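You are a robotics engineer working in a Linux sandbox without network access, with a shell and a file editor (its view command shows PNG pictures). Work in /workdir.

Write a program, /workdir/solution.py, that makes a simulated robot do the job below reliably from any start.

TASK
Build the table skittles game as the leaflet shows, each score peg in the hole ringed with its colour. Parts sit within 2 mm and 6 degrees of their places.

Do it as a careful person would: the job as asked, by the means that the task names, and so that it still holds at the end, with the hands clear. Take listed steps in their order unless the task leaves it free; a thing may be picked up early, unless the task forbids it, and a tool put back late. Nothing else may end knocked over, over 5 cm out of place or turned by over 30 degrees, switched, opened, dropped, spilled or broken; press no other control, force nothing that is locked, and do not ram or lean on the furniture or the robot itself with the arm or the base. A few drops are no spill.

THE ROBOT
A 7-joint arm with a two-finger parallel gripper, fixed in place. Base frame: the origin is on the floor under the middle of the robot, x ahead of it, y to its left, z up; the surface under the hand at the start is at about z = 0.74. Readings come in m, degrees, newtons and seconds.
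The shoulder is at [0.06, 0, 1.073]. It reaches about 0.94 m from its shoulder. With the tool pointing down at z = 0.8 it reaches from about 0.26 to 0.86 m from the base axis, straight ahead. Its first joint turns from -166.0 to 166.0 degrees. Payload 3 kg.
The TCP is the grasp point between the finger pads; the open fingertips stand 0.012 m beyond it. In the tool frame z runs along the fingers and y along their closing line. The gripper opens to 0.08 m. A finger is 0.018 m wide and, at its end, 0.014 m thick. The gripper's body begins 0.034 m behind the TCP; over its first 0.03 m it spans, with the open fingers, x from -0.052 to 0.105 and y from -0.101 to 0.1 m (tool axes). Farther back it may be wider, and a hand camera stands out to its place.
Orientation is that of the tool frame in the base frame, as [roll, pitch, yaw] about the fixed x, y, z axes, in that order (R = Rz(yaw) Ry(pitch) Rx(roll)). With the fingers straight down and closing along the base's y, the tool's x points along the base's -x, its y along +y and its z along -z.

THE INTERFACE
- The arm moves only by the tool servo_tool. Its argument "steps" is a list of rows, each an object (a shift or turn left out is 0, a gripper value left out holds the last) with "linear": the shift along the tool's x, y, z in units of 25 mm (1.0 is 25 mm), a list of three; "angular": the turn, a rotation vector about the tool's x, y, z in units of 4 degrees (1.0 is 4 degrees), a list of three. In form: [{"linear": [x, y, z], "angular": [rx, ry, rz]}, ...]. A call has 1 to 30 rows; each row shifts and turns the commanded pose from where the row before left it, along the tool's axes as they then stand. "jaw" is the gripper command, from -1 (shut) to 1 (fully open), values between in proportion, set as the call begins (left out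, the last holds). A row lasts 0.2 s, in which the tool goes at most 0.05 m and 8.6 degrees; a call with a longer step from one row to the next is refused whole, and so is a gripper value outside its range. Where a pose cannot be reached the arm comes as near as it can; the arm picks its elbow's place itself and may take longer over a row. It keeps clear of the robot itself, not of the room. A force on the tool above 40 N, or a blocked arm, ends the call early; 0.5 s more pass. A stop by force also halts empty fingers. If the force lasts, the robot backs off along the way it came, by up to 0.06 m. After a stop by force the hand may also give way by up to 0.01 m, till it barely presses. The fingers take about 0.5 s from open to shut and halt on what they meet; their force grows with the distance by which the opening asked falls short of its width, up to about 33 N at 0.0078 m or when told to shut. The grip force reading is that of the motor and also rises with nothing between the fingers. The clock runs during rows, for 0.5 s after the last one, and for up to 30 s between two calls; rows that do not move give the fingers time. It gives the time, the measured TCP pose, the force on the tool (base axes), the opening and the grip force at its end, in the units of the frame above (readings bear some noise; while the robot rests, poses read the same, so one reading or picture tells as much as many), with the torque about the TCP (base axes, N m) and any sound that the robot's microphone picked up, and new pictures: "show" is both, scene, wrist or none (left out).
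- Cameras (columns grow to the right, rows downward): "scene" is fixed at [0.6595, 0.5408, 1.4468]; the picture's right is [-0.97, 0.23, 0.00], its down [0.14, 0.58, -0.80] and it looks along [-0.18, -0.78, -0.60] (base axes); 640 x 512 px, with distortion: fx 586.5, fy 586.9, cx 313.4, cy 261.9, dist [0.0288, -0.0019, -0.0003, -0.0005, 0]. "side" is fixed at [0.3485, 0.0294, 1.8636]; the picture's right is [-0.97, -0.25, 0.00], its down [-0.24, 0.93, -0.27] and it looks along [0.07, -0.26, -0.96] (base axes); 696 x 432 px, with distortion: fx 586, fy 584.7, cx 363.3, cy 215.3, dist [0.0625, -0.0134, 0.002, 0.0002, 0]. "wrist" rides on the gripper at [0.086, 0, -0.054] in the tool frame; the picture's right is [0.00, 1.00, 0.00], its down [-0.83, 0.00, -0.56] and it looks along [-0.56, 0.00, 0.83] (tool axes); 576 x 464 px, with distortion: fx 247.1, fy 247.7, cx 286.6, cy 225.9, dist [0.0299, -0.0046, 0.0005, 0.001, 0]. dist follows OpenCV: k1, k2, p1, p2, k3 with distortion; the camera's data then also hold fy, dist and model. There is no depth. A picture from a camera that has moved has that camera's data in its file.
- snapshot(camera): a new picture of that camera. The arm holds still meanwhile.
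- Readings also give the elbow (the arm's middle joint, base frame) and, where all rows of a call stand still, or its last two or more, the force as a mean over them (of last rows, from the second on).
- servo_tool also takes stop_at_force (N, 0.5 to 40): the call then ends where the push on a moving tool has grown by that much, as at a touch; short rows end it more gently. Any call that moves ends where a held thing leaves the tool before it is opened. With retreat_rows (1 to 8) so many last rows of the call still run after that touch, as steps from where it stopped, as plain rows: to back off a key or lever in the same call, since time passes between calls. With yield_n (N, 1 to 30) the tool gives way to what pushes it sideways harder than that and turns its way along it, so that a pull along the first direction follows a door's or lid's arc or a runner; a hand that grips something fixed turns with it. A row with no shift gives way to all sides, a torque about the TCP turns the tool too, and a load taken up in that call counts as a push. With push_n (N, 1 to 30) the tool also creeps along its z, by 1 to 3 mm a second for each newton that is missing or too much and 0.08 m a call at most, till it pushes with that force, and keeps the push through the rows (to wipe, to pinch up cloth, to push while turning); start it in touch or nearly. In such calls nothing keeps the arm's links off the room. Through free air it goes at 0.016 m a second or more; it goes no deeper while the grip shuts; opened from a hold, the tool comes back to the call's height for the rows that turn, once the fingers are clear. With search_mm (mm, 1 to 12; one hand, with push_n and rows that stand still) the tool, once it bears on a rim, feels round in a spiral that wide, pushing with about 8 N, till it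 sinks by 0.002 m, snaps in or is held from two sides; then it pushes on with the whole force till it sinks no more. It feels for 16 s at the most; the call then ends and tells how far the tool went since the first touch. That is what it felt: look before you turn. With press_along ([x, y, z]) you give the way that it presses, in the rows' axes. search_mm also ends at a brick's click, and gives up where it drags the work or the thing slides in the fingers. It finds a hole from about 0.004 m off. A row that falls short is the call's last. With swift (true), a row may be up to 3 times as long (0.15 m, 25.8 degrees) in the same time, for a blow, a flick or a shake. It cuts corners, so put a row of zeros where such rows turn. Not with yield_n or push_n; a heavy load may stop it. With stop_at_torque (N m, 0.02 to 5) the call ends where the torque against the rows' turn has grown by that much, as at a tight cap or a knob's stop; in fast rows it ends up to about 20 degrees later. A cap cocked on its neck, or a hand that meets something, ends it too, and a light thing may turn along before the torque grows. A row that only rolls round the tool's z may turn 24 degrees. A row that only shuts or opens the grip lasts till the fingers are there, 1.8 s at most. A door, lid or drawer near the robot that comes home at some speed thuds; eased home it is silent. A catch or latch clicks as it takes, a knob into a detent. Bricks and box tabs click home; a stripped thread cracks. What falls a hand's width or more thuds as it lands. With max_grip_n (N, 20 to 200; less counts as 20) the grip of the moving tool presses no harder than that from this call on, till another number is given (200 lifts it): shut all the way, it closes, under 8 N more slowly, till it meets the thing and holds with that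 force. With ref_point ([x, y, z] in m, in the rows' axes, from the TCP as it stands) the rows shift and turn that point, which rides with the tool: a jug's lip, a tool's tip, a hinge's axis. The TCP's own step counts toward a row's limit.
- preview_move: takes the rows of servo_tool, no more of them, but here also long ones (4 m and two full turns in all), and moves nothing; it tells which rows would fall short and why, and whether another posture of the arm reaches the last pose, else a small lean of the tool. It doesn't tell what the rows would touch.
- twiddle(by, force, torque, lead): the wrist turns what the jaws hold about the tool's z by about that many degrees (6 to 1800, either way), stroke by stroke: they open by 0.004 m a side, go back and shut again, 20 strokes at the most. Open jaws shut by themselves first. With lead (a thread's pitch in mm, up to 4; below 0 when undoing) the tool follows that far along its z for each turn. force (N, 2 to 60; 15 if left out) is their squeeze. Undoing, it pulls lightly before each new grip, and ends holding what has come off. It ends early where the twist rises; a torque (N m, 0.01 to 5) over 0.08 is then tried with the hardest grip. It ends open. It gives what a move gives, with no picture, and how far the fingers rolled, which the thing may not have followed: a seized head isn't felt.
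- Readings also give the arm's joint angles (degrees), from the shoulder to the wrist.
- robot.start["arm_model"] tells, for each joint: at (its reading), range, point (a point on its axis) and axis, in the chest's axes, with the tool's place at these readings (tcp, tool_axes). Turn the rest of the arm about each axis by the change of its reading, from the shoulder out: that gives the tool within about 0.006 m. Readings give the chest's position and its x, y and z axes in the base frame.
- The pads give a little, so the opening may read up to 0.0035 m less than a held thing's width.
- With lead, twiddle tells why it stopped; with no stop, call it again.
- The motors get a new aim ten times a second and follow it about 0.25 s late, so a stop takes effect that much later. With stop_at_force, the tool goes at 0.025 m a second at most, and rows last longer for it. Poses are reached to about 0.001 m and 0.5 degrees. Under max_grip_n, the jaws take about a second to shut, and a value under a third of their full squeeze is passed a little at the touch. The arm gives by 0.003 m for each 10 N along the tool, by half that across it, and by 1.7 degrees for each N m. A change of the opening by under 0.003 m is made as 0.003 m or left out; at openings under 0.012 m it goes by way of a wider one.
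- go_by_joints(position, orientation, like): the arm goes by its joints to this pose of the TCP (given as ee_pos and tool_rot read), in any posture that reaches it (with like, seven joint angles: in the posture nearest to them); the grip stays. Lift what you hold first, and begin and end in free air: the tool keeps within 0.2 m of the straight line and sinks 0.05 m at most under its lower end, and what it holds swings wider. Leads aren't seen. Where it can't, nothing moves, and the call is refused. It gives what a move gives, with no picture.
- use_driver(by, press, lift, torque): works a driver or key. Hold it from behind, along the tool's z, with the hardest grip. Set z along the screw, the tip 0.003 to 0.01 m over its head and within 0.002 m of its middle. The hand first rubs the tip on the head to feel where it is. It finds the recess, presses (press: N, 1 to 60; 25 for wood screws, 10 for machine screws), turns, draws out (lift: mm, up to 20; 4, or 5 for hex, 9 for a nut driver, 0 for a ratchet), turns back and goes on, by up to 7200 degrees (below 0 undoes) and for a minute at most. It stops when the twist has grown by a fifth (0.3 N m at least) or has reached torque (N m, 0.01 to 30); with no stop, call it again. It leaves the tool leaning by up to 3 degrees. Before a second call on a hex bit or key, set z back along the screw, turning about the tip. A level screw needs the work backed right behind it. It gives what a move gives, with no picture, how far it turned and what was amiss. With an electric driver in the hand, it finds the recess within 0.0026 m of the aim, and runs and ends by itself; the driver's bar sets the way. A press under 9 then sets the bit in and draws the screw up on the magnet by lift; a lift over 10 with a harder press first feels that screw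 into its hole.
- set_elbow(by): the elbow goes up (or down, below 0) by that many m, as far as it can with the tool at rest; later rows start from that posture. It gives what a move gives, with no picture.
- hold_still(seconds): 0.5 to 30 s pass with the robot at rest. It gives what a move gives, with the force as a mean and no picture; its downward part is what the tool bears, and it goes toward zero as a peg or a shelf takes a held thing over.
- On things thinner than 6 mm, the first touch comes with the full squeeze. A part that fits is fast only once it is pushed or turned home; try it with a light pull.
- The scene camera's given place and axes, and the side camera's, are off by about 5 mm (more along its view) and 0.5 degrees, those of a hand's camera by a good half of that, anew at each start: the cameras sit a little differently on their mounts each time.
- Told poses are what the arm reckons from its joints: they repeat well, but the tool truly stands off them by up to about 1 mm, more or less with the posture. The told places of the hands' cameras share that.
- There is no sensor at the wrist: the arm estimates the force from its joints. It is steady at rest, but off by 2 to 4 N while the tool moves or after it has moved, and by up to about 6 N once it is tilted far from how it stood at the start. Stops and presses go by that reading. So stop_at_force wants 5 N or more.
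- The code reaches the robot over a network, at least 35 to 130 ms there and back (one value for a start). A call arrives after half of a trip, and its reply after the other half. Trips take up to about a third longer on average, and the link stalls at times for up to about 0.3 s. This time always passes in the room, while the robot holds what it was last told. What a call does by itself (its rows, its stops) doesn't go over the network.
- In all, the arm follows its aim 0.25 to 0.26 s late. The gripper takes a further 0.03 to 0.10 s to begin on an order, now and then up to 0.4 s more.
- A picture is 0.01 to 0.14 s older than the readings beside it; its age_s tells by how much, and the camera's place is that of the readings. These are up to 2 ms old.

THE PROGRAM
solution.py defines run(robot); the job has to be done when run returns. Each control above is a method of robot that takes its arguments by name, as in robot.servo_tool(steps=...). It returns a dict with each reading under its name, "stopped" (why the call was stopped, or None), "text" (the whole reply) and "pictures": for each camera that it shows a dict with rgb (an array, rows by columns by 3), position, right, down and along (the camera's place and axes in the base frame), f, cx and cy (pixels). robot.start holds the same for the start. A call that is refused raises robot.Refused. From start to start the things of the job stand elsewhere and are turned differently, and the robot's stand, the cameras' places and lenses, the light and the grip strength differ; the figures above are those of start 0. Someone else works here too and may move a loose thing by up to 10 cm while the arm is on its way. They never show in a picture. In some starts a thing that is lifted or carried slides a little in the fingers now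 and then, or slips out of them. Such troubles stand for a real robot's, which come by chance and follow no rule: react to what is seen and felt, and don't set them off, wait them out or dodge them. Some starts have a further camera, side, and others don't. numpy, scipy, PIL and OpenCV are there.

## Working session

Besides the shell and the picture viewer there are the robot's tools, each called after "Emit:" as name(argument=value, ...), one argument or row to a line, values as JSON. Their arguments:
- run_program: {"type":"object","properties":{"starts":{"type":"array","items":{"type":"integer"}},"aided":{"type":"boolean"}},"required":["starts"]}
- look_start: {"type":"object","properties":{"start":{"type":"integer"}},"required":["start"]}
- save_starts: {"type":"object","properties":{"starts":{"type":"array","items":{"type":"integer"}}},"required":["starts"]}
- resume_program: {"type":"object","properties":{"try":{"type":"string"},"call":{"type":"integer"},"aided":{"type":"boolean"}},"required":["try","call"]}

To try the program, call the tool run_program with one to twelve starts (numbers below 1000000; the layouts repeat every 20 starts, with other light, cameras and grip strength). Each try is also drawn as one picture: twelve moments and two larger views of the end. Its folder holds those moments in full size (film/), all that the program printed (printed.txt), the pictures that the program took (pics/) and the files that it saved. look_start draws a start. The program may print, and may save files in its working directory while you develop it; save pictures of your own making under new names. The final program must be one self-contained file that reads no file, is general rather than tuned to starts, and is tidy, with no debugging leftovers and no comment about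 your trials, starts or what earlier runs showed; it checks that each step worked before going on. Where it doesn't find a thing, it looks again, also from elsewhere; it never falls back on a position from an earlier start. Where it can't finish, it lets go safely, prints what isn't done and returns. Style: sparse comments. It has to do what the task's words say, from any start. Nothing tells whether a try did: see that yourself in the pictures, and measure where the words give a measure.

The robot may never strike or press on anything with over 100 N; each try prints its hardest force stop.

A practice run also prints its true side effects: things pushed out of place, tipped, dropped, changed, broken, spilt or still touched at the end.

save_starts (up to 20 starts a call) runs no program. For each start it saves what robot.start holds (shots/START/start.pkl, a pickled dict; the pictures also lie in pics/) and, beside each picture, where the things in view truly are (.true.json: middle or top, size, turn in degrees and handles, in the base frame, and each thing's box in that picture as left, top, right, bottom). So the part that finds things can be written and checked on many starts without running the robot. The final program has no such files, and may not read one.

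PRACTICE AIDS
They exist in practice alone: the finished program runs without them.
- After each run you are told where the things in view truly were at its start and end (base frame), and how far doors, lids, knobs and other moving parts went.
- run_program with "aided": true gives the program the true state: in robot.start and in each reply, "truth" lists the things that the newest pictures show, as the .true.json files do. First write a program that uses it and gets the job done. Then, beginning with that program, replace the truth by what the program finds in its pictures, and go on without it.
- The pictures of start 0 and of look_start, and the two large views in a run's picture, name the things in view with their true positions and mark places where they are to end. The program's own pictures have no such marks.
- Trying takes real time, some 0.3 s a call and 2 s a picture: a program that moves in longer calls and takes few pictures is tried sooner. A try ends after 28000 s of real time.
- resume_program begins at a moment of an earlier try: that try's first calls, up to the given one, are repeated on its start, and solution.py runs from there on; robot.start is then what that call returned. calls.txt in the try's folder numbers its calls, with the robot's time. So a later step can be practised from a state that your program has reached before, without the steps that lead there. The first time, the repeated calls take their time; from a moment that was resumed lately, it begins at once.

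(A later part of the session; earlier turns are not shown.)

```bash
cd /workdir; ls; ls dev dev/src; wc -l dev/src/*; cat dev/mk.sh; cat dev/lib.py
```

```text
__pycache__
dev
pics
runs
shots
solution.py
start0
surv
v
dev:
cal0.pkl
col.pkl
exp0.py
head0.py
lib.py
m1.py
m2.py
m3.py
m4.py
mk.sh
src
t_board.py
t_col.py
t_col2.py
t_col3.py
t_col4.py
t_det.py
t_det2.py
t_fix.py
t_fix2.py
t_ik.py
t_lens.py
t_like.py
t_like2.py
t_prof.py
t_prof2.py
t_sheet.py
t_sheet2.py
tri.py
x_survey.py

dev/src:
a_geom.py
b_shapes.py
c_view.py
d_parts.py
e_arm.py
g_job.py
  117 dev/src/a_geom.py
  213 dev/src/b_shapes.py
  254 dev/src/c_view.py
  226 dev/src/d_parts.py
  171 dev/src/e_arm.py
   36 dev/src/g_job.py
 1017 total
#!/bin/bash
cd /workdir/dev; cat src/[a-y]_*.py ${1:-src/z_run.py} > ../solution.py; python3 -m py_compile ../solution.py && date
import glob,pickle,json,sys,time
for f in sorted(glob.glob('/workdir/dev/src/[a-y]_*.py')): exec(compile(open(f).read(),f,'exec'))
np.set_printoptions(suppress=True,precision=2,linewidth=180)
def load_survey(n):
    d=pickle.load(open(f'/workdir/surv/{n}.pkl','rb'))
    d['views']=[View(*v) for v in d['views']]
    grey=np.median([c for c in (v.mat_colour() for v in d['views']) if c is not None],0)
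    for v in d['views']: v.grey=grey
    return d
def save(name,img):
    img=np.asarray(img)
    if img.dtype!=np.uint8: img=(np.clip(img,0,1)*255).astype(np.uint8)
    cv2.imwrite(f'/workdir/v/{name}.png',img[...,::-1] if img.ndim==3 else img)
def sheet(imgs,cols):
    imgs=list(imgs)
    while len(imgs)%cols: imgs.append(np.zeros_like(imgs[0]))
    return np.vstack([np.hstack(imgs[i:i+cols]) for i in range(0,len(imgs),cols)])
KIND={'corner post':'post','long rail':'long rail','short rail':'short rail','small skittle':'skittle','king skittle':'king'}
def truth(n,frame):
    out=[]
    for f in sorted(glob.glob(f'/workdir/shots/{n%20}/pics/*.true.json')):
        for t in json.load(open(f))['things']:
            if t['name'] not in KIND: continue
            c=apply(inv(frame),np.array(t['centre'])*1000)
            if any(norm(c-o['c'])<2 for o in out): continue
            out.append(dict(kind=KIND[t['name']],c=c,yaw=t['yaw']-heading(frame[:3,0]),tilt=t['tilt']))
    return out
def crop(v,items,centre,half=60,zoom=5,mark=True):
    c=v.pixels(np.array(centre,float));M=np.array([[zoom,0,(half-c[0])*zoom],[0,zoom,(half-c[1])*zoom]],float)
    im=cv2.warpAffine((v.rgb*255).astype(np.uint8),M,(2*half*zoom,)*2,flags=cv2.INTER_CUBIC)
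    if mark:
      for S,T in items:
        p,a,r=S.outline(apply(inv(T),v.eye))
        for u,k in zip(v.pixels(apply(T,p))@M[:,:2].T+M[:,2],r):
            if abs(u).max()<5000: cv2.circle(im,(int(u[0]*8),int(u[1]*8)),10,(0,255,0) if k else (0,255,255),-1,cv2.LINE_AA,3)
    return im
def recal(d):
    vs=d['views']
    x,met,count=fit(BOARD,vs,lambda x,v:inv(v.camera@motion(x[6:]))@motion(x[:6]),[1,1,.5,.05,.05,1,1,1,1,.3,.3,.5],(3,2,1.5,1.5))
    B,M=motion(x[:6]),motion(x[6:]);d['frame']=d['frame']@B;d['mount']=d['mount']@M
    d['views']=[View(v.picture,inv(B)@v.camera@M,inv(B)@v.tool,v.width,v.grey) for v in vs]
    return d
```

```bash
cd /workdir/dev/src; cat a_geom.py b_shapes.py
```

```text
"""Builds the table skittles game in the order of its leaflet.

Lengths are in mm and angles in degrees. Poses are 4x4 matrices in the bench frame, which has its
origin on the table top under the middle of the board as first seen, x along the board, z up.
"""
import itertools
from collections import namedtuple

import cv2
import numpy as np
from numpy.linalg import inv, norm
from scipy import ndimage
from scipy.spatial.transform import Rotation

X, Y, Z = np.eye(3)


class Trouble(Exception):
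    """A step did not go as planned."""


# ---------------------------------------------------------------- geometry

def unit(v):
    v = np.asarray(v, float)
    return v / np.maximum(norm(v, axis=-1, keepdims=True), 1e-12)


def pose(place, axes=np.eye(3)):
    T = np.eye(4)
    T[:3, :3], T[:3, 3] = axes, place
    return T


def shift(x=0.0, y=0.0, z=0.0):
    return pose((x, y, z))


def motion(v):
    """The pose given by a shift and a rotation vector."""
    return pose(v[:3], cv2.Rodrigues(np.radians(np.asarray(v[3:6], float)))[0])


def spin(axis, angle):
    return motion(np.r_[0, 0, 0, np.asarray(axis, float) * angle])


def twist(T):
    """The inverse of motion."""
    return np.r_[T[:3, 3], Rotation.from_matrix(T[:3, :3]).as_rotvec(degrees=True)]


def apply(T, points):
    return np.asarray(points, float) @ T[:3, :3].T + T[:3, 3]


def angle(a, b):
    return np.degrees(np.arccos(np.clip(unit(a) @ unit(b), -1, 1)))


def heading(v):
    return np.degrees(np.arctan2(v[1], v[0]))


def bearing(degrees):
    return np.array([np.cos(np.radians(degrees)), np.sin(np.radians(degrees)), 0])


def wrap(degrees, period=360):
    return (degrees + period / 2) % period - period / 2


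def frame_of(place, z, y):
    """The pose with this z axis and its y axis as near to y as can be."""
    z = unit(z)
    x = unit(np.cross(y, z))
    return pose(place, np.c_[x, np.cross(z, x), z])


def swing(a, b):
    """The shortest turn that takes direction a to direction b."""
    axis = np.cross(a, b)
    if norm(axis) < 1e-9:
        axis = np.cross(a, X if abs(unit(a)[0]) < 0.9 else Y)
    return spin(unit(axis), angle(a, b))


def about(point, T):
    """The turn T made about this point."""
    return pose(point) @ T @ pose(-np.asarray(point))


def blend(A, B, share):
    T = A @ motion(twist(inv(A) @ B) * share)
    T[:3, 3] = A[:3, 3] + (B[:3, 3] - A[:3, 3]) * share
    return T


def corners(low, high):
    return np.array(list(itertools.product(*zip(low, high))), float)


def box_distance(points, low, high):
    """Signed distance of points from a box."""
    d = np.maximum(np.subtract(low, points), np.subtract(points, high))
    return norm(np.maximum(d, 0), axis=-1) + np.minimum(d.max(-1), 0)


def box_skin(low, high, step):
    ticks = [np.linspace(a, b, int(np.ceil((b - a) / step)) + 1) for a, b in zip(low, high)]
    grid = np.stack(np.meshgrid(*ticks, indexing="ij"), -1).reshape(-1, 3)
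    return grid[box_distance(grid, low, high) > -1e-6]


def ramp(value, low, high):
    return np.clip((value - low) / (high - low), 0, 1)


# ---------------------------------------------------------------- shapes

class Shape:
    """A rigid shape. Its contour is a set of points, each with the direction across the edge."""

    def unhidden(self, points, eye):
        steps = np.r_[1.5, 2.5, np.arange(4, 60, 2.5)]
        rays = points[:, None] + unit(eye - points)[:, None] * steps[:, None]
        return self.depth(rays).max(1) < 0.15

    def outline(self, eye):
        """The edges seen from eye: points, directions across them, and which are silhouette."""
        points, across, rim = self.edges(eye)
        keep = self.unhidden(points, eye)
        return points[keep], across[keep], rim[keep]


def facing_edges(points, first, second, eye):
    """For edges between two faces: which are seen, the direction across, which are silhouette."""
    sight = unit(eye - points)
    a, b = (first * sight).sum(1), (second * sight).sum(1)
    across = unit(np.cross(np.cross(first, second), sight))
    across *= np.where((across * (first + second)).sum(1) < 0, -1, 1)[:, None]
    return (a > 0) | (b > 0), across, (a > 0) != (b > 0)


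class Turned(Shape):
    """A shape turned on a lathe about z; the profile lists (radius, height) from the foot up."""
    round = True

    def __init__(self, profile, bands=()):
        self.profile = p = np.array(profile, float)
        self.height, self.radius = p[-1, 1], p[:, 0].max()
        self.middle = np.array([0, 0, self.height / 2])
        side = unit(np.c_[np.diff(p[:, 1]), -np.diff(p[:, 0])])
        flank = []
        for a, b, n in zip(p, p[1:], side):
            count = max(1, round(norm(b - a) / 2))
            flank += [np.r_[a + (b - a) * (i + 0.5) / count, n] for i in range(count)]
        self.flank = np.array(flank)
        normals = np.vstack([[0, -1], side, [0, 1]])
        rings = []
        for (r, z), a, b in zip(p, normals, normals[1:]):
            if a[0] * b[1] - a[1] * b[0] > 0.02 and r > 1:
                for t in np.linspace(0, 360, int(r * 3) + 4, endpoint=False):
                    e = bearing(t)
                    rings.append([e * r + Z * z, e * a[0] + Z * a[1], e * b[0] + Z * b[1],
                                  X * (z in bands)])
        self.rings = np.array(rings).transpose(1, 0, 2)
        spokes = np.array([bearing(t) for t in range(0, 360, 30)])
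        rows = np.vstack([self.flank[::2, :2], p])
        self.skin = np.vstack([spokes * r + Z * z for r, z in rows])
        self.hulls = [np.vstack([spokes * r + Z * z for r, z in p[i:i + 2]])
                      for i in range(len(p) - 1)]

    def depth(self, points):
        z = points[..., 2]
        r = np.interp(z, self.profile[:, 1], self.profile[:, 0])
        inside = r - np.hypot(points[..., 0], points[..., 1])
        return np.minimum(inside, np.minimum(z, self.height - z))

    def edges(self, eye):
        r, z, out, up = self.flank.T
        cos = (r * out + up * (z - eye[2])) / np.maximum(out * np.hypot(*eye[:2]), 1e-9)
        seen = np.tile(abs(cos) < 1, 2)
        t = np.arccos(np.clip(cos, -1, 1))
        t = np.arctan2(eye[1], eye[0]) + np.r_[t, -t]
        r, z, out, up = np.tile(self.flank.T, 2)
        points = np.c_[r * np.cos(t), r * np.sin(t), z][seen]
        normals = np.c_[out * np.cos(t), out * np.sin(t), up][seen]
        ring, first, second, painted = self.rings
        shown, across, rim = facing_edges(ring, first, second, eye)
        keep = rim | (shown & (painted[:, 0] > 0))
        return (np.vstack([points, ring[keep]]), np.vstack([normals, across[keep]]),
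                np.r_[np.ones(len(points), bool), rim[keep]])


class Block(Shape):
    """A box standing on z = 0, with bevelled edges and with boxes cut out of it."""
    round = False

    def __init__(self, size, step, bevel=0.0, cuts=()):
        self.size = np.array(size, float)
        self.low, self.high = self.size * [-0.5, -0.5, 0], self.size * [0.5, 0.5, 1]
        self.height, self.middle = size[2], np.array([0, 0, size[2] / 2])
        self.cuts, self.bevel = cuts, 0
        self.skin = box_skin(self.low, self.high, 4.5)
        self.hulls = [corners(self.low, self.high)]
        found = []
        planes = [sorted({v[k] for box in [(self.low, self.high), *cuts] for v in box})
                  for k in range(3)]
        for k, (i, j) in enumerate([(1, 2), (0, 2), (0, 1)]):
            count = max(4, round(self.size[k] / step))
            for a, b in itertools.product(planes[i], planes[j]):
                line = np.zeros((count, 3))
                line[:, i], line[:, j] = a, b
                line[:, k] = np.linspace(self.low[k] + 1.5, self.high[k] - 1.5, count)
                outward = [(np.eye(3)[i] * s, np.eye(3)[j] * t) for s in (1, -1) for t in (1, -1)]
                solid = np.array([self.depth(line - 0.1 * (u + v)) > 0 for u, v in outward])
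                for n in np.flatnonzero(solid.sum(0) == 1):
                    found.append([line[n], *outward[solid[:, n].argmax()]])
        points, first, second = np.array(found).transpose(1, 0, 2)
        if bevel:
            slant = unit(first + second)
            points = np.vstack([points - bevel * second, points - bevel * first])
            first, second = np.vstack([first, second]), np.vstack([slant, slant])
        self.creases, self.bevel = (points, first, second), bevel

    def depth(self, points):
        def into(low, high, bevel=0):
            d = np.minimum(points - low, high - points)
            x, y, z = d[..., 0], d[..., 1], d[..., 2]
            inside = np.minimum(np.minimum(x, y), z)
            if bevel:
                corner = np.minimum(np.minimum(x + y, y + z), x + z)
                inside = np.minimum(inside, (corner - bevel) / 2 ** 0.5)
            return inside
        inside = into(self.low, self.high, self.bevel)
        for low, high in self.cuts:
            inside = np.minimum(inside, -into(np.array(low), np.array(high)))
        return inside

    def edges(self, eye):
        shown, across, rim = facing_edges(*self.creases, eye)
        keep = rim if self.bevel else shown
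        return self.creases[0][keep], across[keep], rim[keep]


MAT_TOP, BOARD_TOP = 9.0, 27.0
MAT = (-400, -185, 0), (400, 125, MAT_TOP)
SIDE_BOARDS = [((455, 135, 0), (650, 500, 18)), ((-650, 135, 0), (-455, 500, 18))]
HOLDER = (175, 45, 0), (345, 75, 23)
RACK = [((x - 7, -163, 0), (x + 7, -11, 20)) for x in (-320, -220)]
CLOTH = (525, -130, 0), (620, 135, 25)
LEAFLET = (-210, 0, 0), (210, 25, 305)
SOCKETS = [(105 * a, 80 * b) for a, b in ((-1, 1), (1, 1), (-1, -1), (1, -1))]
RINGED = {"blue peg": (-78, 56), "red peg": (-78, -56)}
TOP_HOLE = (-66, 0)
SPOTS = [(25 + 27 * (i + j), 27 * (i - j)) for i in (-1, 0, 1) for j in (-1, 0, 1)]


class Board(Shape):
    """The marks on the board's face; across each, the picture grows brighter."""
    middle = np.array([0, 0, BOARD_TOP])
    low, high = np.array([-124, -99, MAT_TOP]), np.array([124, 99, BOARD_TOP])
    hulls = [corners(low, high)]
    skin = box_skin(low, high, 6)

    def __init__(self):
        discs = [(TOP_HOLE, 4.25, 14)]
        for x, y in RINGED.values():
            discs += [((x, y), 8.5, 24)] + [((x + 13 * i, y), 3.2, 10) for i in (1, 2, 3)]
        marks = [(np.r_[c, BOARD_TOP] + bearing(t) * r, bearing(t))
                 for c, r, n in discs for t in np.linspace(0, 360, n, endpoint=False)]
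        marks += [(np.r_[c, BOARD_TOP] + bearing(t) * 11.2 + bearing(t + 90) * s, bearing(t))
                  for c in SOCKETS for t in (0, 90, 180, 270) for s in np.linspace(-9, 9, 7)]
        self.points, self.across = np.array(marks).transpose(1, 0, 2)

    def outline(self, eye):
        tangent = np.cross(Z, self.across)
        across = unit(np.cross(tangent, eye - self.points))
        return self.points, across, np.zeros(len(across), bool)


def skittle(height):
    return Turned([(7.5, 0), (8, 0.6), (8, 4), (10, 0.33 * height), (5.2, 0.67 * height),
                   (7.5, 0.81 * height), (7.5, height - 3.8), (4, height)])


PEG = Turned([(2.2, 0), (3, 1), (3, 9.99), (6, 10), (6, 49), (4, 51)])
TOP = Turned([(0.6, 0), (4, 3.7), (4, 11.5), (17, 18.7), (17, 22.5), (5, 27.5), (5, 50.9), (3.6, 52.3)],
             bands=(22.5,))
POST = Block((22, 22, 48), 2.5, cuts=[((5, -4.2, 10), (12, 4.2, 49)), ((-4.2, 5, 10), (4.2, 12, 49))])
BOARD = Board()

# Each kind of part: how many, its shape, its material, and the tilts at which it can rest.
Kind = namedtuple("Kind", "count shape tint rests")
KINDS = {
    "long rail": Kind(2, Block((199, 8, 28), 3.5, bevel=0.8), "rail", (0, 90)),
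    "short rail": Kind(2, Block((149, 8, 28), 3.5, bevel=0.8), "rail", (0, 90)),
    "post": Kind(4, POST, "post", (0, 90)),
    "king": Kind(1, skittle(73.5), "king", (0, 93.2)),
    "skittle": Kind(8, skittle(62), "ivory", (0, 93.8)),
    "blue peg": Kind(1, PEG, "blue", (0, 90)),
    "red peg": Kind(1, PEG, "red", (0, 90)),
    "top": Kind(1, TOP, "beech", (0, 49, 113)),
}


def ground(x, y):
    """The height of what parts rest on."""
    on_mat = (x > MAT[0][0]) & (x < MAT[1][0]) & (y > MAT[0][1]) & (y < MAT[1][1])
    return np.where((abs(x) < BOARD.high[0]) & (abs(y) < BOARD.high[1]), BOARD_TOP, on_mat * MAT_TOP)


def resting(shape, x, y, level, turn):
    """The pose of a shape turned so, with its middle over x, y and its lowest point at level."""
    T = turn @ pose(-shape.middle)
    return shift(x, y, level - apply(T, shape.skin)[:, 2].min()) @ T


def hand_boxes(width):
    """The hand as boxes in the tool frame: six for the fingers, then body, camera and wrist."""
    w = width / 2
    finger = [((-9.2, w, -7.5), (9.2, w + 14.3, 11.5)), ((-10, w + 3, -15), (10, w + 21, -5)),
              ((-10.7, w + 9, -34), (10.7, w + 26.5, -13))]
    mirrored = [((a[0], -b[1], a[2]), (b[0], -a[1], b[2])) for a, b in finger]
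    return np.array(finger + mirrored + [
        ((-19, -102, -110), (19, 102, -34)), ((-53, -16, -81), (-19, 16, -44)),
        ((80, -14, -82), (98, 14, -49)), ((19, -14, -98), (108, 14, -62)),
        ((-45, -45, -260), (45, 45, -105))], float)
```

```bash
cd /workdir/dev/src; cat c_view.py d_parts.py
```

```text
# ---------------------------------------------------------------- pictures

# Light, hue and warmth of each material as against the mat, from shade to full light.
COLOURS = {
    "mat": [(-1.5, 0.01, 0.02), (0.3, 0, -0.01)],
    "table": [(-0.3, 0.1, 0.33), (0.3, 0.085, 0.23), (0.55, 0.07, 0.15), (1, 0.06, 0.12)],
    "paper": [(0.3, -0.005, 0.03), (1, 0, 0.03)],
    "board": [(-0.4, -0.04, 0.46), (0.45, -0.03, 0.3), (0.65, -0.015, 0.22), (1, -0.01, 0.19)],
    "beech": [(-0.5, 0.01, 0.66), (0.4, -0.01, 0.46), (0.8, -0.01, 0.34)],
    "post": [(-2.4, 0.3, 0.84), (-1.1, 0.17, 0.77), (-0.1, 0.15, 0.53), (0.15, 0.15, 0.48)],
    "rail": [(-0.95, 0.2, 0.97), (-0.45, 0.16, 0.92), (0.2, 0.1, 0.71), (0.65, 0.06, 0.56)],
    "ivory": [(-0.4, 0.012, 0.37), (0.3, 0.01, 0.31), (0.6, 0.012, 0.19), (1, 0.02, 0.14)],
    "king": [(-1.7, 0.8, 1.52), (-0.8, 0.62, 1.45), (-0.2, 0.56, 1.17), (0.25, 0.46, 0.88)],
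    "red": [(-1.2, 1.32, 1.75), (-0.7, 1.24, 1.59), (0.2, 0.72, 0.78)],
    "blue": [(-1.1, 0.17, -1.2), (-0.35, 0.17, -1.12), (0.25, 0.11, -0.82)],
    "green": [(-1.2, -0.74, -0.23), (0.3, -0.45, -0.11)],
}
ALIKE = ("ivory", "board"), ("paper", "mat")
TINTS = sorted({kind.tint for kind in KINDS.values()})


def told_camera(picture):
    axes = np.c_[picture["right"], picture["down"], picture["along"]]
    return pose(np.array(picture["position"]) * 1000, Rotation.from_matrix(axes).as_matrix())


def sample(image, uv, border=cv2.BORDER_REPLICATE, how=cv2.INTER_LINEAR):
    """The image's values at a 2-d array of pixel places."""
    uv = np.clip(uv, -3000, 3000).astype(np.float32)
    return cv2.remap(image, uv, None, how, borderMode=border)


class View:
    """A picture and where it was taken from."""

    def __init__(self, picture, camera, tool=None, width=0.0, grey=None):
        self.grey, self.colours, self.inverse = grey, None, inv(camera)
        self.picture, self.camera, self.tool, self.width = picture, camera, tool, width
        self.rgb = np.asarray(picture["rgb"], np.float32) / 255
        self.free = np.zeros(self.rgb.shape[:2], np.uint8)
        self.free[3:-3, 3:-3] = 1
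        if tool is not None:
            boxes = hand_boxes(width)[:7]
            boxes[6, 0, 2] = -50
            for low, high in boxes:
                self.paint(self.free, apply(tool, corners(low - 0.7, high + 0.7)), 0)

    @property
    def eye(self):
        return self.camera[:3, 3]

    def lens(self, q):
        """Pixel places of points given in the camera's frame."""
        p = self.picture
        k1, k2, p1, p2, k3 = map(float, p.get("dist", np.zeros(5)))
        depth = np.maximum(q[..., 2], 1)
        x, y = q[..., 0] / depth, q[..., 1] / depth
        r = np.minimum(x * x + y * y, 3)
        gain = 1 + r * (k1 + r * (k2 + r * k3))
        xy = np.clip(x * y, -3, 3)
        u = x * gain + 2 * p1 * xy + p2 * (r + 2 * np.minimum(x * x, 3))
        v = y * gain + 2 * p2 * xy + p1 * (r + 2 * np.minimum(y * y, 3))
        return np.stack([u * p["f"] + p["cx"], v * p.get("fy", p["f"]) + p["cy"]], -1)

    def pixels(self, points):
        camera = self.camera.astype(points.dtype) if points.dtype == np.float32 else self.camera
        return self.lens((points - camera[:3, 3]) @ camera[:3, :3])

    def paint(self, image, points, value):
        """Fills the convex hull of the points' images."""
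        uv = np.clip(self.pixels(points), -3000, 3000)
        hull = cv2.convexHull(np.round(uv * 8).astype(np.int32))
        cv2.fillConvexPoly(image, hull, value, shift=3)

    def at(self, image, uv):
        flat = np.reshape(uv, (-1, 1, 2))
        if not len(flat):
            return np.zeros(uv.shape[:-1] + image.shape[2:], image.dtype)
        how = cv2.INTER_NEAREST if image.dtype == np.uint8 else cv2.INTER_LINEAR
        values = sample(image, uv if uv.ndim == 3 else flat, cv2.BORDER_CONSTANT, how)
        return values.reshape(uv.shape[:-1] + image.shape[2:])

    def mat_colour(self):
        """The mat's colour in this picture, or None where too little of it shows."""
        x, y = np.meshgrid(np.arange(MAT[0][0] + 9, MAT[1][0], 9), np.arange(MAT[0][1] + 9, MAT[1][1], 9))
        points = np.stack([x, y, np.full_like(x, MAT_TOP)], -1).astype(float)
        uv = self.pixels(points)
        rgb = self.at(self.rgb, uv)[(self.at(self.free, uv) > 0) & ((abs(x) > 135) | (y < -110))]
        rgb = rgb[rgb[:, 0] < rgb[:, 1] * 1.1]
        return np.median(rgb, 0) if len(rgb) > 60 else None

    def likeness(self, tint):
        """For each pixel, how surely it shows this material (0 to 255)."""
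        if self.colours is None:
            smooth = cv2.GaussianBlur(self.rgb, (0, 0), 0.8)
            mat, grey = self.mat_colour(), self.grey
            if mat is not None:
                grey = grey * np.clip(mat[1] / grey[1], 0.7, 1.4)
            r, g, b = np.log((smooth + 0.03) / np.float32(grey + 0.03)).transpose(2, 0, 1)
            light, hue, warmth = (r + g + b) / 3, r - 2 * g + b, r - b
            step = np.clip((light + 3) * 50, 0, 255).astype(np.uint8)
            level = np.arange(256) / 50 - 3
            blown = ramp(np.maximum(smooth[..., 0], smooth[..., 2]), 0.95, 1) * 0.06
            match = {}
            for name, knots in COLOURS.items():
                lights, hues, warmths = np.array(knots).T
                h, w = np.interp(level, lights, hues), np.interp(level, lights, warmths)
                beyond = (level - np.clip(level, lights[0], lights[-1])) / 0.15
                loose = 0.018 + 0.1 * abs(h) + 0.02 * abs(w) + 0.03 * np.maximum(-level - 0.5, 0)
                h, w, beyond, loose, wide = (cv2.LUT(step, np.float32(v)) for v in
                                             (h, w, beyond, loose, 0.05 + 0.08 * abs(w)))
                miss = ((hue - h) / (loose + blown)) ** 2 + ((warmth - w) / (wide + blown * 2)) ** 2
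                match[name] = cv2.pow(1 + (miss + beyond ** 2) / 8, -5)
            self.colours = {}
            for name in [*TINTS, "paper"]:
                rivals = [m for n, m in match.items() if n != name and (name, n) not in ALIKE]
                share = match[name] / (match[name] + np.max(rivals, 0) + 0.003)
                self.colours[name] = (share * 255).astype(np.uint8)
        return self.colours[tint]

    def clear_of(self, place, others):
        """Where the picture is covered neither by the hand nor by things nearer than place."""
        free = self.free.copy()
        limit = norm(place - self.eye)
        for shape, T in others:
            middle = apply(T, shape.middle)
            if norm(middle - self.eye) < limit and (middle - self.eye) @ self.camera[:3, 2] > 20:
                for hull in shape.hulls:
                    self.paint(free, apply(T, hull), 0)
        return cv2.erode(free, np.ones((3, 3), np.uint8))


def edge_profiles(view, uv, normal, reach, polarity):
    """How strong an edge lies at each offset along the normals."""
    offsets = np.arange(-reach - 2, reach + 2.01, 0.25)
    along = normal[:, ::-1] * [1, -1]
    line = uv[:, None] + normal[:, None] * offsets[:, None]
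    colour = sum(sample(view.rgb, line + along[:, None] * k, how=cv2.INTER_CUBIC)
                 for k in (-0.8, 0, 0.8)) / 3
    slope = ndimage.gaussian_filter1d(colour, 2.0, axis=1, order=1) * 4
    if polarity is None:
        strength = np.maximum(slope[..., 1], 0) * 1.7
    else:
        grey = slope.mean(-1, keepdims=True)
        strength = norm(grey + (slope - grey) * 2, axis=-1)
    return offsets, strength, line


def fit(shape, views, placed, sigma, reaches, masks=None, tint=None):
    """Fits a shape's edges to pictures.

    placed(x, view) is the shape's pose in the camera's frame; sigma is the prior spread of x.
    Returns x and, for each view, the share of edge points that found an edge and their number.
    """
    sigma = np.asarray(sigma, float)
    x = np.zeros(len(sigma))
    masks = masks or [view.free for view in views]
    for reach in reaches:
        slopes, strengths, owner = [], [], []
        for k, (view, mask) in enumerate(zip(views, masks)):
            T = placed(x, view)
            points, across, rim = shape.outline(inv(T)[:3, 3])
            uv = view.lens(apply(T, points))
            keep = view.at(mask, uv) > 0
            if not keep.any():
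                continue
            points, across, rim, uv = points[keep], across[keep], rim[keep], uv[keep]
            sight = points - inv(T)[:3, 3]
            along = view.lens(apply(T, points + 0.05 * unit(np.cross(sight, across)))) - uv
            normal = unit(along[:, ::-1] * [1, -1])
            outward = view.lens(apply(T, points + 0.05 * across)) - uv
            normal *= np.sign((normal * outward).sum(1) + 1e-12)[:, None]
            moved = [view.lens(apply(placed(x + d, view), points)) for d in np.eye(len(x)) * 0.01]
            slopes.append(np.stack([((m - uv) * normal).sum(1) * 100 for m in moved], 1))
            offsets, strength, line = edge_profiles(view, uv, normal, reach, tint)
            if tint is not None:
                like = view.at(view.likeness(tint), line) / 255
                inner, outer = np.roll(like, 6, 1), np.roll(like, -6, 1)
                gate = (0.15 + 0.85 * inner) * (1 - 0.6 * outer)
                strength = strength * np.where(rim[:, None], gate, np.maximum(inner, outer) * 0.7 + 0.1)
            strengths.append(strength)
            owner.append(np.full(len(uv), k))
        if not slopes:
            return x, np.zeros(len(views)), np.zeros(len(views))
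        J, S, owner = np.vstack(slopes), np.vstack(strengths), np.concatenate(owner)
        before, peak, after = S[:, 7:-9], S[:, 8:-8], S[:, 9:-7]
        where = offsets[8:-8] + 0.125 * np.clip(
            (before - after) / np.minimum(before - 2 * peak + after, -1e-9), -1, 1)
        worth = np.where((peak >= before) & (peak > after), peak / (peak + 0.04), 0)
        step, rows = np.zeros(len(x)), np.arange(len(J))
        for spread in reach * np.array([0.7, 0.5, 0.35, 0.25, 0.2]):
            miss = where - (J @ step)[:, None]
            vote = worth / (1 + (miss / spread) ** 2)
            best = vote.argmax(1)
            weight = vote[rows, best] * worth[rows, best] / (1 + (miss[rows, best] / spread) ** 2)
            weight = weight / (0.35 * max(reach, 1.5)) ** 2
            step = np.linalg.solve(J.T @ (J * weight[:, None]) + np.diag(sigma ** -2),
                                   J.T @ (weight * where[rows, best]) - x / sigma ** 2)
        x = x + step
    met = (ramp(worth, 0.12, 0.35) * (abs(where - (J @ step)[:, None]) < 0.7)).max(1)
    count = np.bincount(owner, minlength=len(views))
    return x, np.bincount(owner, met, len(views)) / np.maximum(count, 1), count


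def ground_map(view, centre, half, step, height):
    """The picture as seen from straight above, at this height."""
    ticks = np.arange(-half, half + step / 2, step)
    x, y = np.meshgrid(centre[0] + ticks, centre[1] + ticks)
    uv = view.pixels(np.stack([x, y, np.full_like(x, height)], -1))
    return sample(view.rgb, uv), view.at(view.free, uv)


def board_pattern(step, yaw):
    """Brightness and redness of the board from above, turned by yaw."""
    fine = np.full((361, 361, 2), (0.3, 0), np.float32)
    fine[81:280, 56:305] = 0.85, 0
    for x, y in SOCKETS:
        fine[169 + y:192 + y, 169 + x:192 + x, 0] = 0.4
    for (x, y), redness in zip(RINGED.values(), (-1, 1)):
        cv2.circle(fine, (180 + x, 180 + y), 8, (0.35, redness), -1)
        for i in range(4):
            cv2.circle(fine, (180 + x + 13 * i, 180 + y), 3, (0.1, 0), -1)
    mask = np.zeros((361, 361, 1), np.float32)
    mask[63:298, 32:329] = 1
    half = int(185 / step)
    M = cv2.getRotationMatrix2D((180, 180), -yaw, 1 / step)
    M[:, 2] += half - 180
    fine = np.dstack([cv2.GaussianBlur(fine, (0, 0), step * 0.6), mask])
    return cv2.warpAffine(fine, M, (2 * half + 1,) * 2)


def spot_board(view, centre, half, height, step):
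    """The likeliest pose of the board within half of centre, and how well it matches."""
    rgb, free = ground_map(view, centre, half + 185, step, height)
    grey = rgb.mean(-1)
    grey = np.where(free > 0, grey, grey[free > 0].mean() if free.any() else 0).astype(np.float32)
    redness = (rgb[..., 0] - rgb[..., 1:].max(-1)).clip(0) - (rgb[..., 2] - rgb[..., 0]).clip(0)
    redness = (redness - cv2.blur(redness, (int(60 / step),) * 2)) * free

    def match(yaw):
        light, red, mask = cv2.split(board_pattern(step, yaw))
        light = (light - (light * mask).sum() / mask.sum()) * mask
        mean, power, cross, rings = (cv2.matchTemplate(a, b, cv2.TM_CCORR) for a, b in (
            (grey, mask), (grey * grey, mask), (grey, light), (redness, red)))
        spread = np.sqrt(np.maximum(power - mean ** 2 / mask.sum(), mask.sum() * 0.01))
        score = cross / spread / norm(light) + np.clip(rings / abs(red).sum(), -0.2, 0.2)
        row, column = np.unravel_index(score.argmax(), score.shape)
        return score[row, column], yaw, (np.array([column, row]) - (len(score) - 1) / 2) * step

    best = max(map(match, range(0, 360, 6)), key=lambda m: m[0])
    score, yaw, offset = max(map(match, best[1] + np.arange(-4, 5)), key=lambda m: m[0])
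    return pose(np.r_[centre[:2] + offset, height - BOARD_TOP]) @ spin(Z, yaw), score



# ---------------------------------------------------------------- finding the parts

class Part:
    def __init__(self, name, T):
        self.name, self.pose = name, T
        _, self.shape, self.tint, self.rests = KINDS[name]
        self.quality, self.seat = 0.0, None

    @property
    def middle(self):
        return apply(self.pose, self.shape.middle)

    @property
    def skin(self):
        return apply(self.pose, self.shape.skin)

    @property
    def tilt(self):
        return angle(self.pose[:3, 2], Z)

    def overlaps(self, other):
        core = (self.shape.skin - self.shape.middle) * 0.8 + self.shape.middle
        inside = other.shape.depth(apply(inv(other.pose) @ self.pose, core)) > 0
        return inside.mean() > 0.1 or norm(self.middle - other.middle) < 8

    def masks(self, views, others):
        return [v.clear_of(self.middle, [(p.shape, p.pose) for p in others if p is not self])
                for v in views]

    def cover(self, view, mask):
        """How much of the part's place shows its colour, and how much of that place is in view."""
        core = self.shape.skin[::3]
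        core = core - unit((core - self.shape.middle) * [1, 1, 0.5]) * 2
        uv = view.pixels(apply(self.pose, core))
        seen = view.at(mask, uv) > 0
        return view.at(view.likeness(self.tint), uv)[seen].sum() / 255 / max(seen.sum(), 1), seen.mean()

    def best_views(self, views, count):
        """Near views that show the part from differing sides."""
        views = [v for v in views if (v.at(v.free, v.pixels(self.skin[::7])) > 0).mean() > 0.6]
        worth = np.array([1 / norm(v.eye - self.middle) for v in views])
        rays = np.array([unit(v.eye - self.middle) for v in views])
        chosen = []
        for _ in range(min(count, len(views))):
            k = worth.argmax()
            chosen.append(views[k])
            worth *= 0.5 + 0.5 * ramp(norm(rays - rays[k], axis=1), 0, 0.6)
            worth[k] = 0
        return chosen

    def refit(self, views, sigma, reaches, others=()):
        """Fits the pose to the views; sigma is the prior spread along and about the bench axes."""
        T, middle, masks = self.pose, self.middle, self.masks(views, others)
        free = np.flatnonzero(sigma)

        def moved(x):
            return about(middle, motion(np.bincount(free, x, 6))) @ T

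        x, met, count = fit(self.shape, views, lambda x, v: v.inverse @ moved(x),
                            np.array(sigma)[free], reaches, masks, self.tint)
        self.pose = moved(x)
        cover = np.array([self.cover(v, m)[0] for v, m in zip(views, masks)])
        self.quality = (met * cover) @ count / max(count.sum(), 40)
        return self.quality

    def settle(self):
        """Puts the part exactly into the resting pose that it is near, if there is one."""
        x, y, _ = self.middle
        if self.shape.round:
            rest = min(self.rests, key=lambda t: abs(t - self.tilt))
            turn = spin(Z, heading(self.pose[:3, 2]) + 90) @ spin(X, rest)
            miss = abs(rest - self.tilt)
        else:
            up = max(np.vstack([self.pose[:3, :3].T, -self.pose[:3, :3].T]), key=lambda a: a[2])
            turn, miss = swing(up, Z) @ pose((0, 0, 0), self.pose[:3, :3]), angle(up, Z)
        if miss < 80 / np.ptp(self.shape.skin, axis=0).max() + 1:
            T = resting(self.shape, x, y, 0, turn)
            lift = self.middle[2] - apply(T, self.shape.middle)[2]
            level = min((0, MAT_TOP, BOARD_TOP), key=lambda z: abs(z - lift))
            self.pose = shift(z=level if abs(level - lift) < 1.5 else lift) @ T

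    def find_grooves(self, views, others=()):
        """Turns a post's pose to put its grooves where they show. Returns how sure that is."""
        contrast, weight = np.zeros((2, len(GROOVE_PROBES)))
        for view, mask in zip(views, self.masks(views, others)):
            light = np.log(view.rgb[..., :2].mean(-1) + 0.03)
            for k, (points, normal) in enumerate(GROOVE_PROBES):
                points = apply(self.pose, points)
                facing = unit(view.eye - points[0, 0]) @ self.pose[:3, :3] @ normal
                uv = view.pixels(points)
                if facing > 0.25 and view.at(mask, uv).all():
                    mouth, *beside = np.median(view.at(light, uv), axis=1)
                    w = (facing * 250 / norm(view.eye - self.middle)) ** 2
                    contrast[k] += w * min(abs(mouth - np.array(beside)).min(), 0.5)
                    weight[k] += w
        sign = (contrast - 0.2 * weight) / np.maximum(weight, 0.6)
        scores = [sign @ [POST.depth(apply(inv(T), points[0, 0] - normal)) < 0
                          for points, normal in GROOVE_PROBES] for T in POST_TURNS]
        self.pose = self.pose @ POST_TURNS[np.argmax(scores)]
        return np.diff(np.sort(scores))[-1]


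POST_TURNS = [about(POST.middle, spin(X, flip) @ spin(Z, yaw))
              for flip in (0, 180) for yaw in (0, 90, 180, 270)]


def groove_probes():
    """Places on a post where a groove may open, each with two places beside it and its normal."""
    patches = [([(11, 0, z) for z in (3, 4.5, 6)], X), ([(11, 0, z) for z in (42, 43.5, 45)], X),
               ([(11, 0, z) for z in (18, 24, 30)], X),
               ([(x, 0, 48) for x in (7.5, 8, 8.5)], Z), ([(x, 0, 0) for x in (7.5, 8, 8.5)], -Z)]
    return [(apply(T, np.array(line) + Y * np.array([0, -7.6, 7.6])[:, None, None]), T[:3, :3] @ normal)
            for T in POST_TURNS[:4] for line, normal in patches]


GROOVE_PROBES = groove_probes()


def spot_leaflet(views):
    """The pose of the leaflet's sheet from its lower edge, or None if it is not near the mat."""
    total, weight = 0, 0
    x, y = np.meshgrid(np.arange(-450, 450, 3.0), np.arange(128, 420, 3.0))
    for view in views:
        uv = view.pixels(np.stack([x, y, np.full_like(x, 3)], -1))
        total = total + view.at(view.likeness("paper") * view.free, uv) / 255
        weight = weight + view.at(view.free, uv)
    paper = np.float32(total / np.maximum(weight, 1))
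    grid = np.stack([*np.meshgrid(*[np.arange(-240, 241, 3.0)] * 2), np.zeros((161, 161))], -1)
    best = 0.2, None
    for yaw in range(-30, 31):
        u, v, _ = np.moveaxis(apply(spin(Z, -yaw), grid), -1, 0)
        inside = (abs(u) < LEAFLET[1][0]) & (v > 0) & (v < 15)
        beside = (abs(u) < LEAFLET[1][0] + 25) & (abs(v) < 15) & ~inside
        score = cv2.filter2D(paper, -1, np.float32(inside / inside.sum() - beside / beside.sum()),
                             borderType=cv2.BORDER_CONSTANT)
        k = np.unravel_index(score.argmax(), score.shape)
        if score[k] > best[0]:
            best = score[k], shift(x[k], y[k]) @ spin(Z, yaw) @ spin(X, -29)
    spot_leaflet.score = best[0]
    return best[1]


def evidence(views, low, high, step):
    """For each material, how well all views agree on it at each point of a grid."""
    x, y = np.meshgrid(np.arange(low[0], high[0], step), np.arange(low[1], high[1], step))
    heights = np.arange(2.25, 104, 4.5)
    total = np.zeros((len(heights), *x.shape, 8), np.float32)
    for view in views:
        planes = [view.likeness(tint) * view.free for tint in TINTS] + [view.free * 255]
        planes = np.dstack(planes[:4]), np.dstack(planes[4:])
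        for k, z in enumerate(heights):
            points = np.stack([x, y, np.full_like(x, z)], -1).astype(np.float32)
            uv = view.pixels(points)
            nearness = 1 / (((points - np.float32(view.eye)) ** 2).sum(-1, keepdims=True) / 9e4 + 0.5)
            for half, image in enumerate(planes):
                total[k, ..., 4 * half:4 * half + 4] += sample(image, uv, cv2.BORDER_CONSTANT) * nearness
    share = ramp(total[..., :7] / (total[..., 7:] + 10), 0.3, 0.85) * ramp(total[..., 7:], 100, 300)
    return x, y, {tint: np.ascontiguousarray(share[..., k]) for k, tint in enumerate(TINTS)}


def likely_poses(shape, tilt, x, y, volume):
    """Where a shape resting at this tilt best fills the evidence, with none of it beside."""
    step, level = x[0, 1] - x[0, 0], ground(x, y)
    length = np.ptp(shape.skin, axis=0).max()
    half = int(length / 2 / step + 4)
    ticks = np.arange(-half, half + 1) * step
    grid = np.stack(np.meshgrid(np.arange(2.25, 74, 4.5), ticks, ticks, indexing="ij")[::-1], -1)
    areas = []
    for base in np.unique(level):
        layers = volume[int(base / 4.5):]
        filled = np.nonzero((level == base) & (layers.max(0) > 0.3))
        if len(filled[0]):
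            areas.append((base, layers, tuple(slice(max(v.min() - half, 0), v.max() + half + 1) for v in filled)))
    best, yaws = np.zeros((2, *x.shape), np.float32)
    span = (360 if tilt else 1) if shape.round else 90 if shape is POST and not tilt else 180
    for yaw in np.arange(0, span, 4 if length > 100 else 15):
        depth = shape.depth(apply(inv(resting(shape, 0, 0, 0, spin(Z, yaw) @ spin(X, tilt))), grid))
        inside = depth > 0.5
        beside = (depth < -3.5) & (depth > -9) & inside.any((1, 2))[:, None, None]
        kernel = np.float32(inside / inside.sum() - beside / beside.sum())
        for base, layers, box in areas:
            score = sum(cv2.filter2D(layer[box], -1, k, borderType=cv2.BORDER_CONSTANT)
                        for layer, k in zip(layers, kernel) if k.any()) * (level[box] == base)
            yaws[box][score > best[box]] = yaw
            best[box] = np.maximum(best[box], score)
    peaks = zip(*np.nonzero((best == ndimage.maximum_filter(best, 7)) & (best > 0.2)))
    return [(best[p], resting(shape, x[p], y[p], level[p], spin(Z, yaws[p]) @ spin(X, tilt))) for p in peaks]


def detect(views, wanted, low, high, known, leaflet):
    """Finds up to the wanted number of each kind between low and high, apart from those known."""
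    x, y, volumes = evidence(views, low, high, 3.0)
    points = np.stack([x, y, np.zeros_like(x)], -1)
    room = np.all([box_distance(points, *box) > 3 for box in SIDE_BOARDS], axis=0)
    if leaflet is not None:
        room &= box_distance(apply(inv(leaflet), points), (-215, -5, -20), (215, 400, 400)) > 0
    found = list(known)
    for name, count in wanted.items():
        _, shape, tint, rests = KINDS[name]
        choice = []
        for tilt in rests if count else ():
            volume = volumes[tint] * room
            if name == "top":
                for box in [HOLDER, *RACK]:
                    volume[:5, box_distance(points, *box) < 2] = 0
            likely = sorted(likely_poses(shape, tilt, x, y, volume), key=lambda c: -c[0])
            parts = [Part(name, T) for _, T in likely]
            for p, (sc, _) in zip(parts, likely): p.score = sc
            choice += [p for p in parts if not any(map(p.overlaps, found))][:count + 4]
        for part in choice:
            part.refit(part.best_views(views, 5), (5, 5, 2.5, 4, 4, 5), (5, 3, 2), found)
        for part in sorted(choice, key=lambda p: -p.quality):
            part.taken = count and part.quality > 0.25 and not any(map(part.overlaps, found))
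            if part.taken:
                found.append(part)
                count -= 1
        detect.log += choice
    for part in found[len(known):]:
        near = part.best_views(views, 7)
        if part.name == "post":
            part.sure = part.find_grooves(near, found)
        part.refit(near, (3, 3, 2, 4, 4, 4), (3, 2, 1.5), found)
        part.settle()
    return found[len(known):]
```

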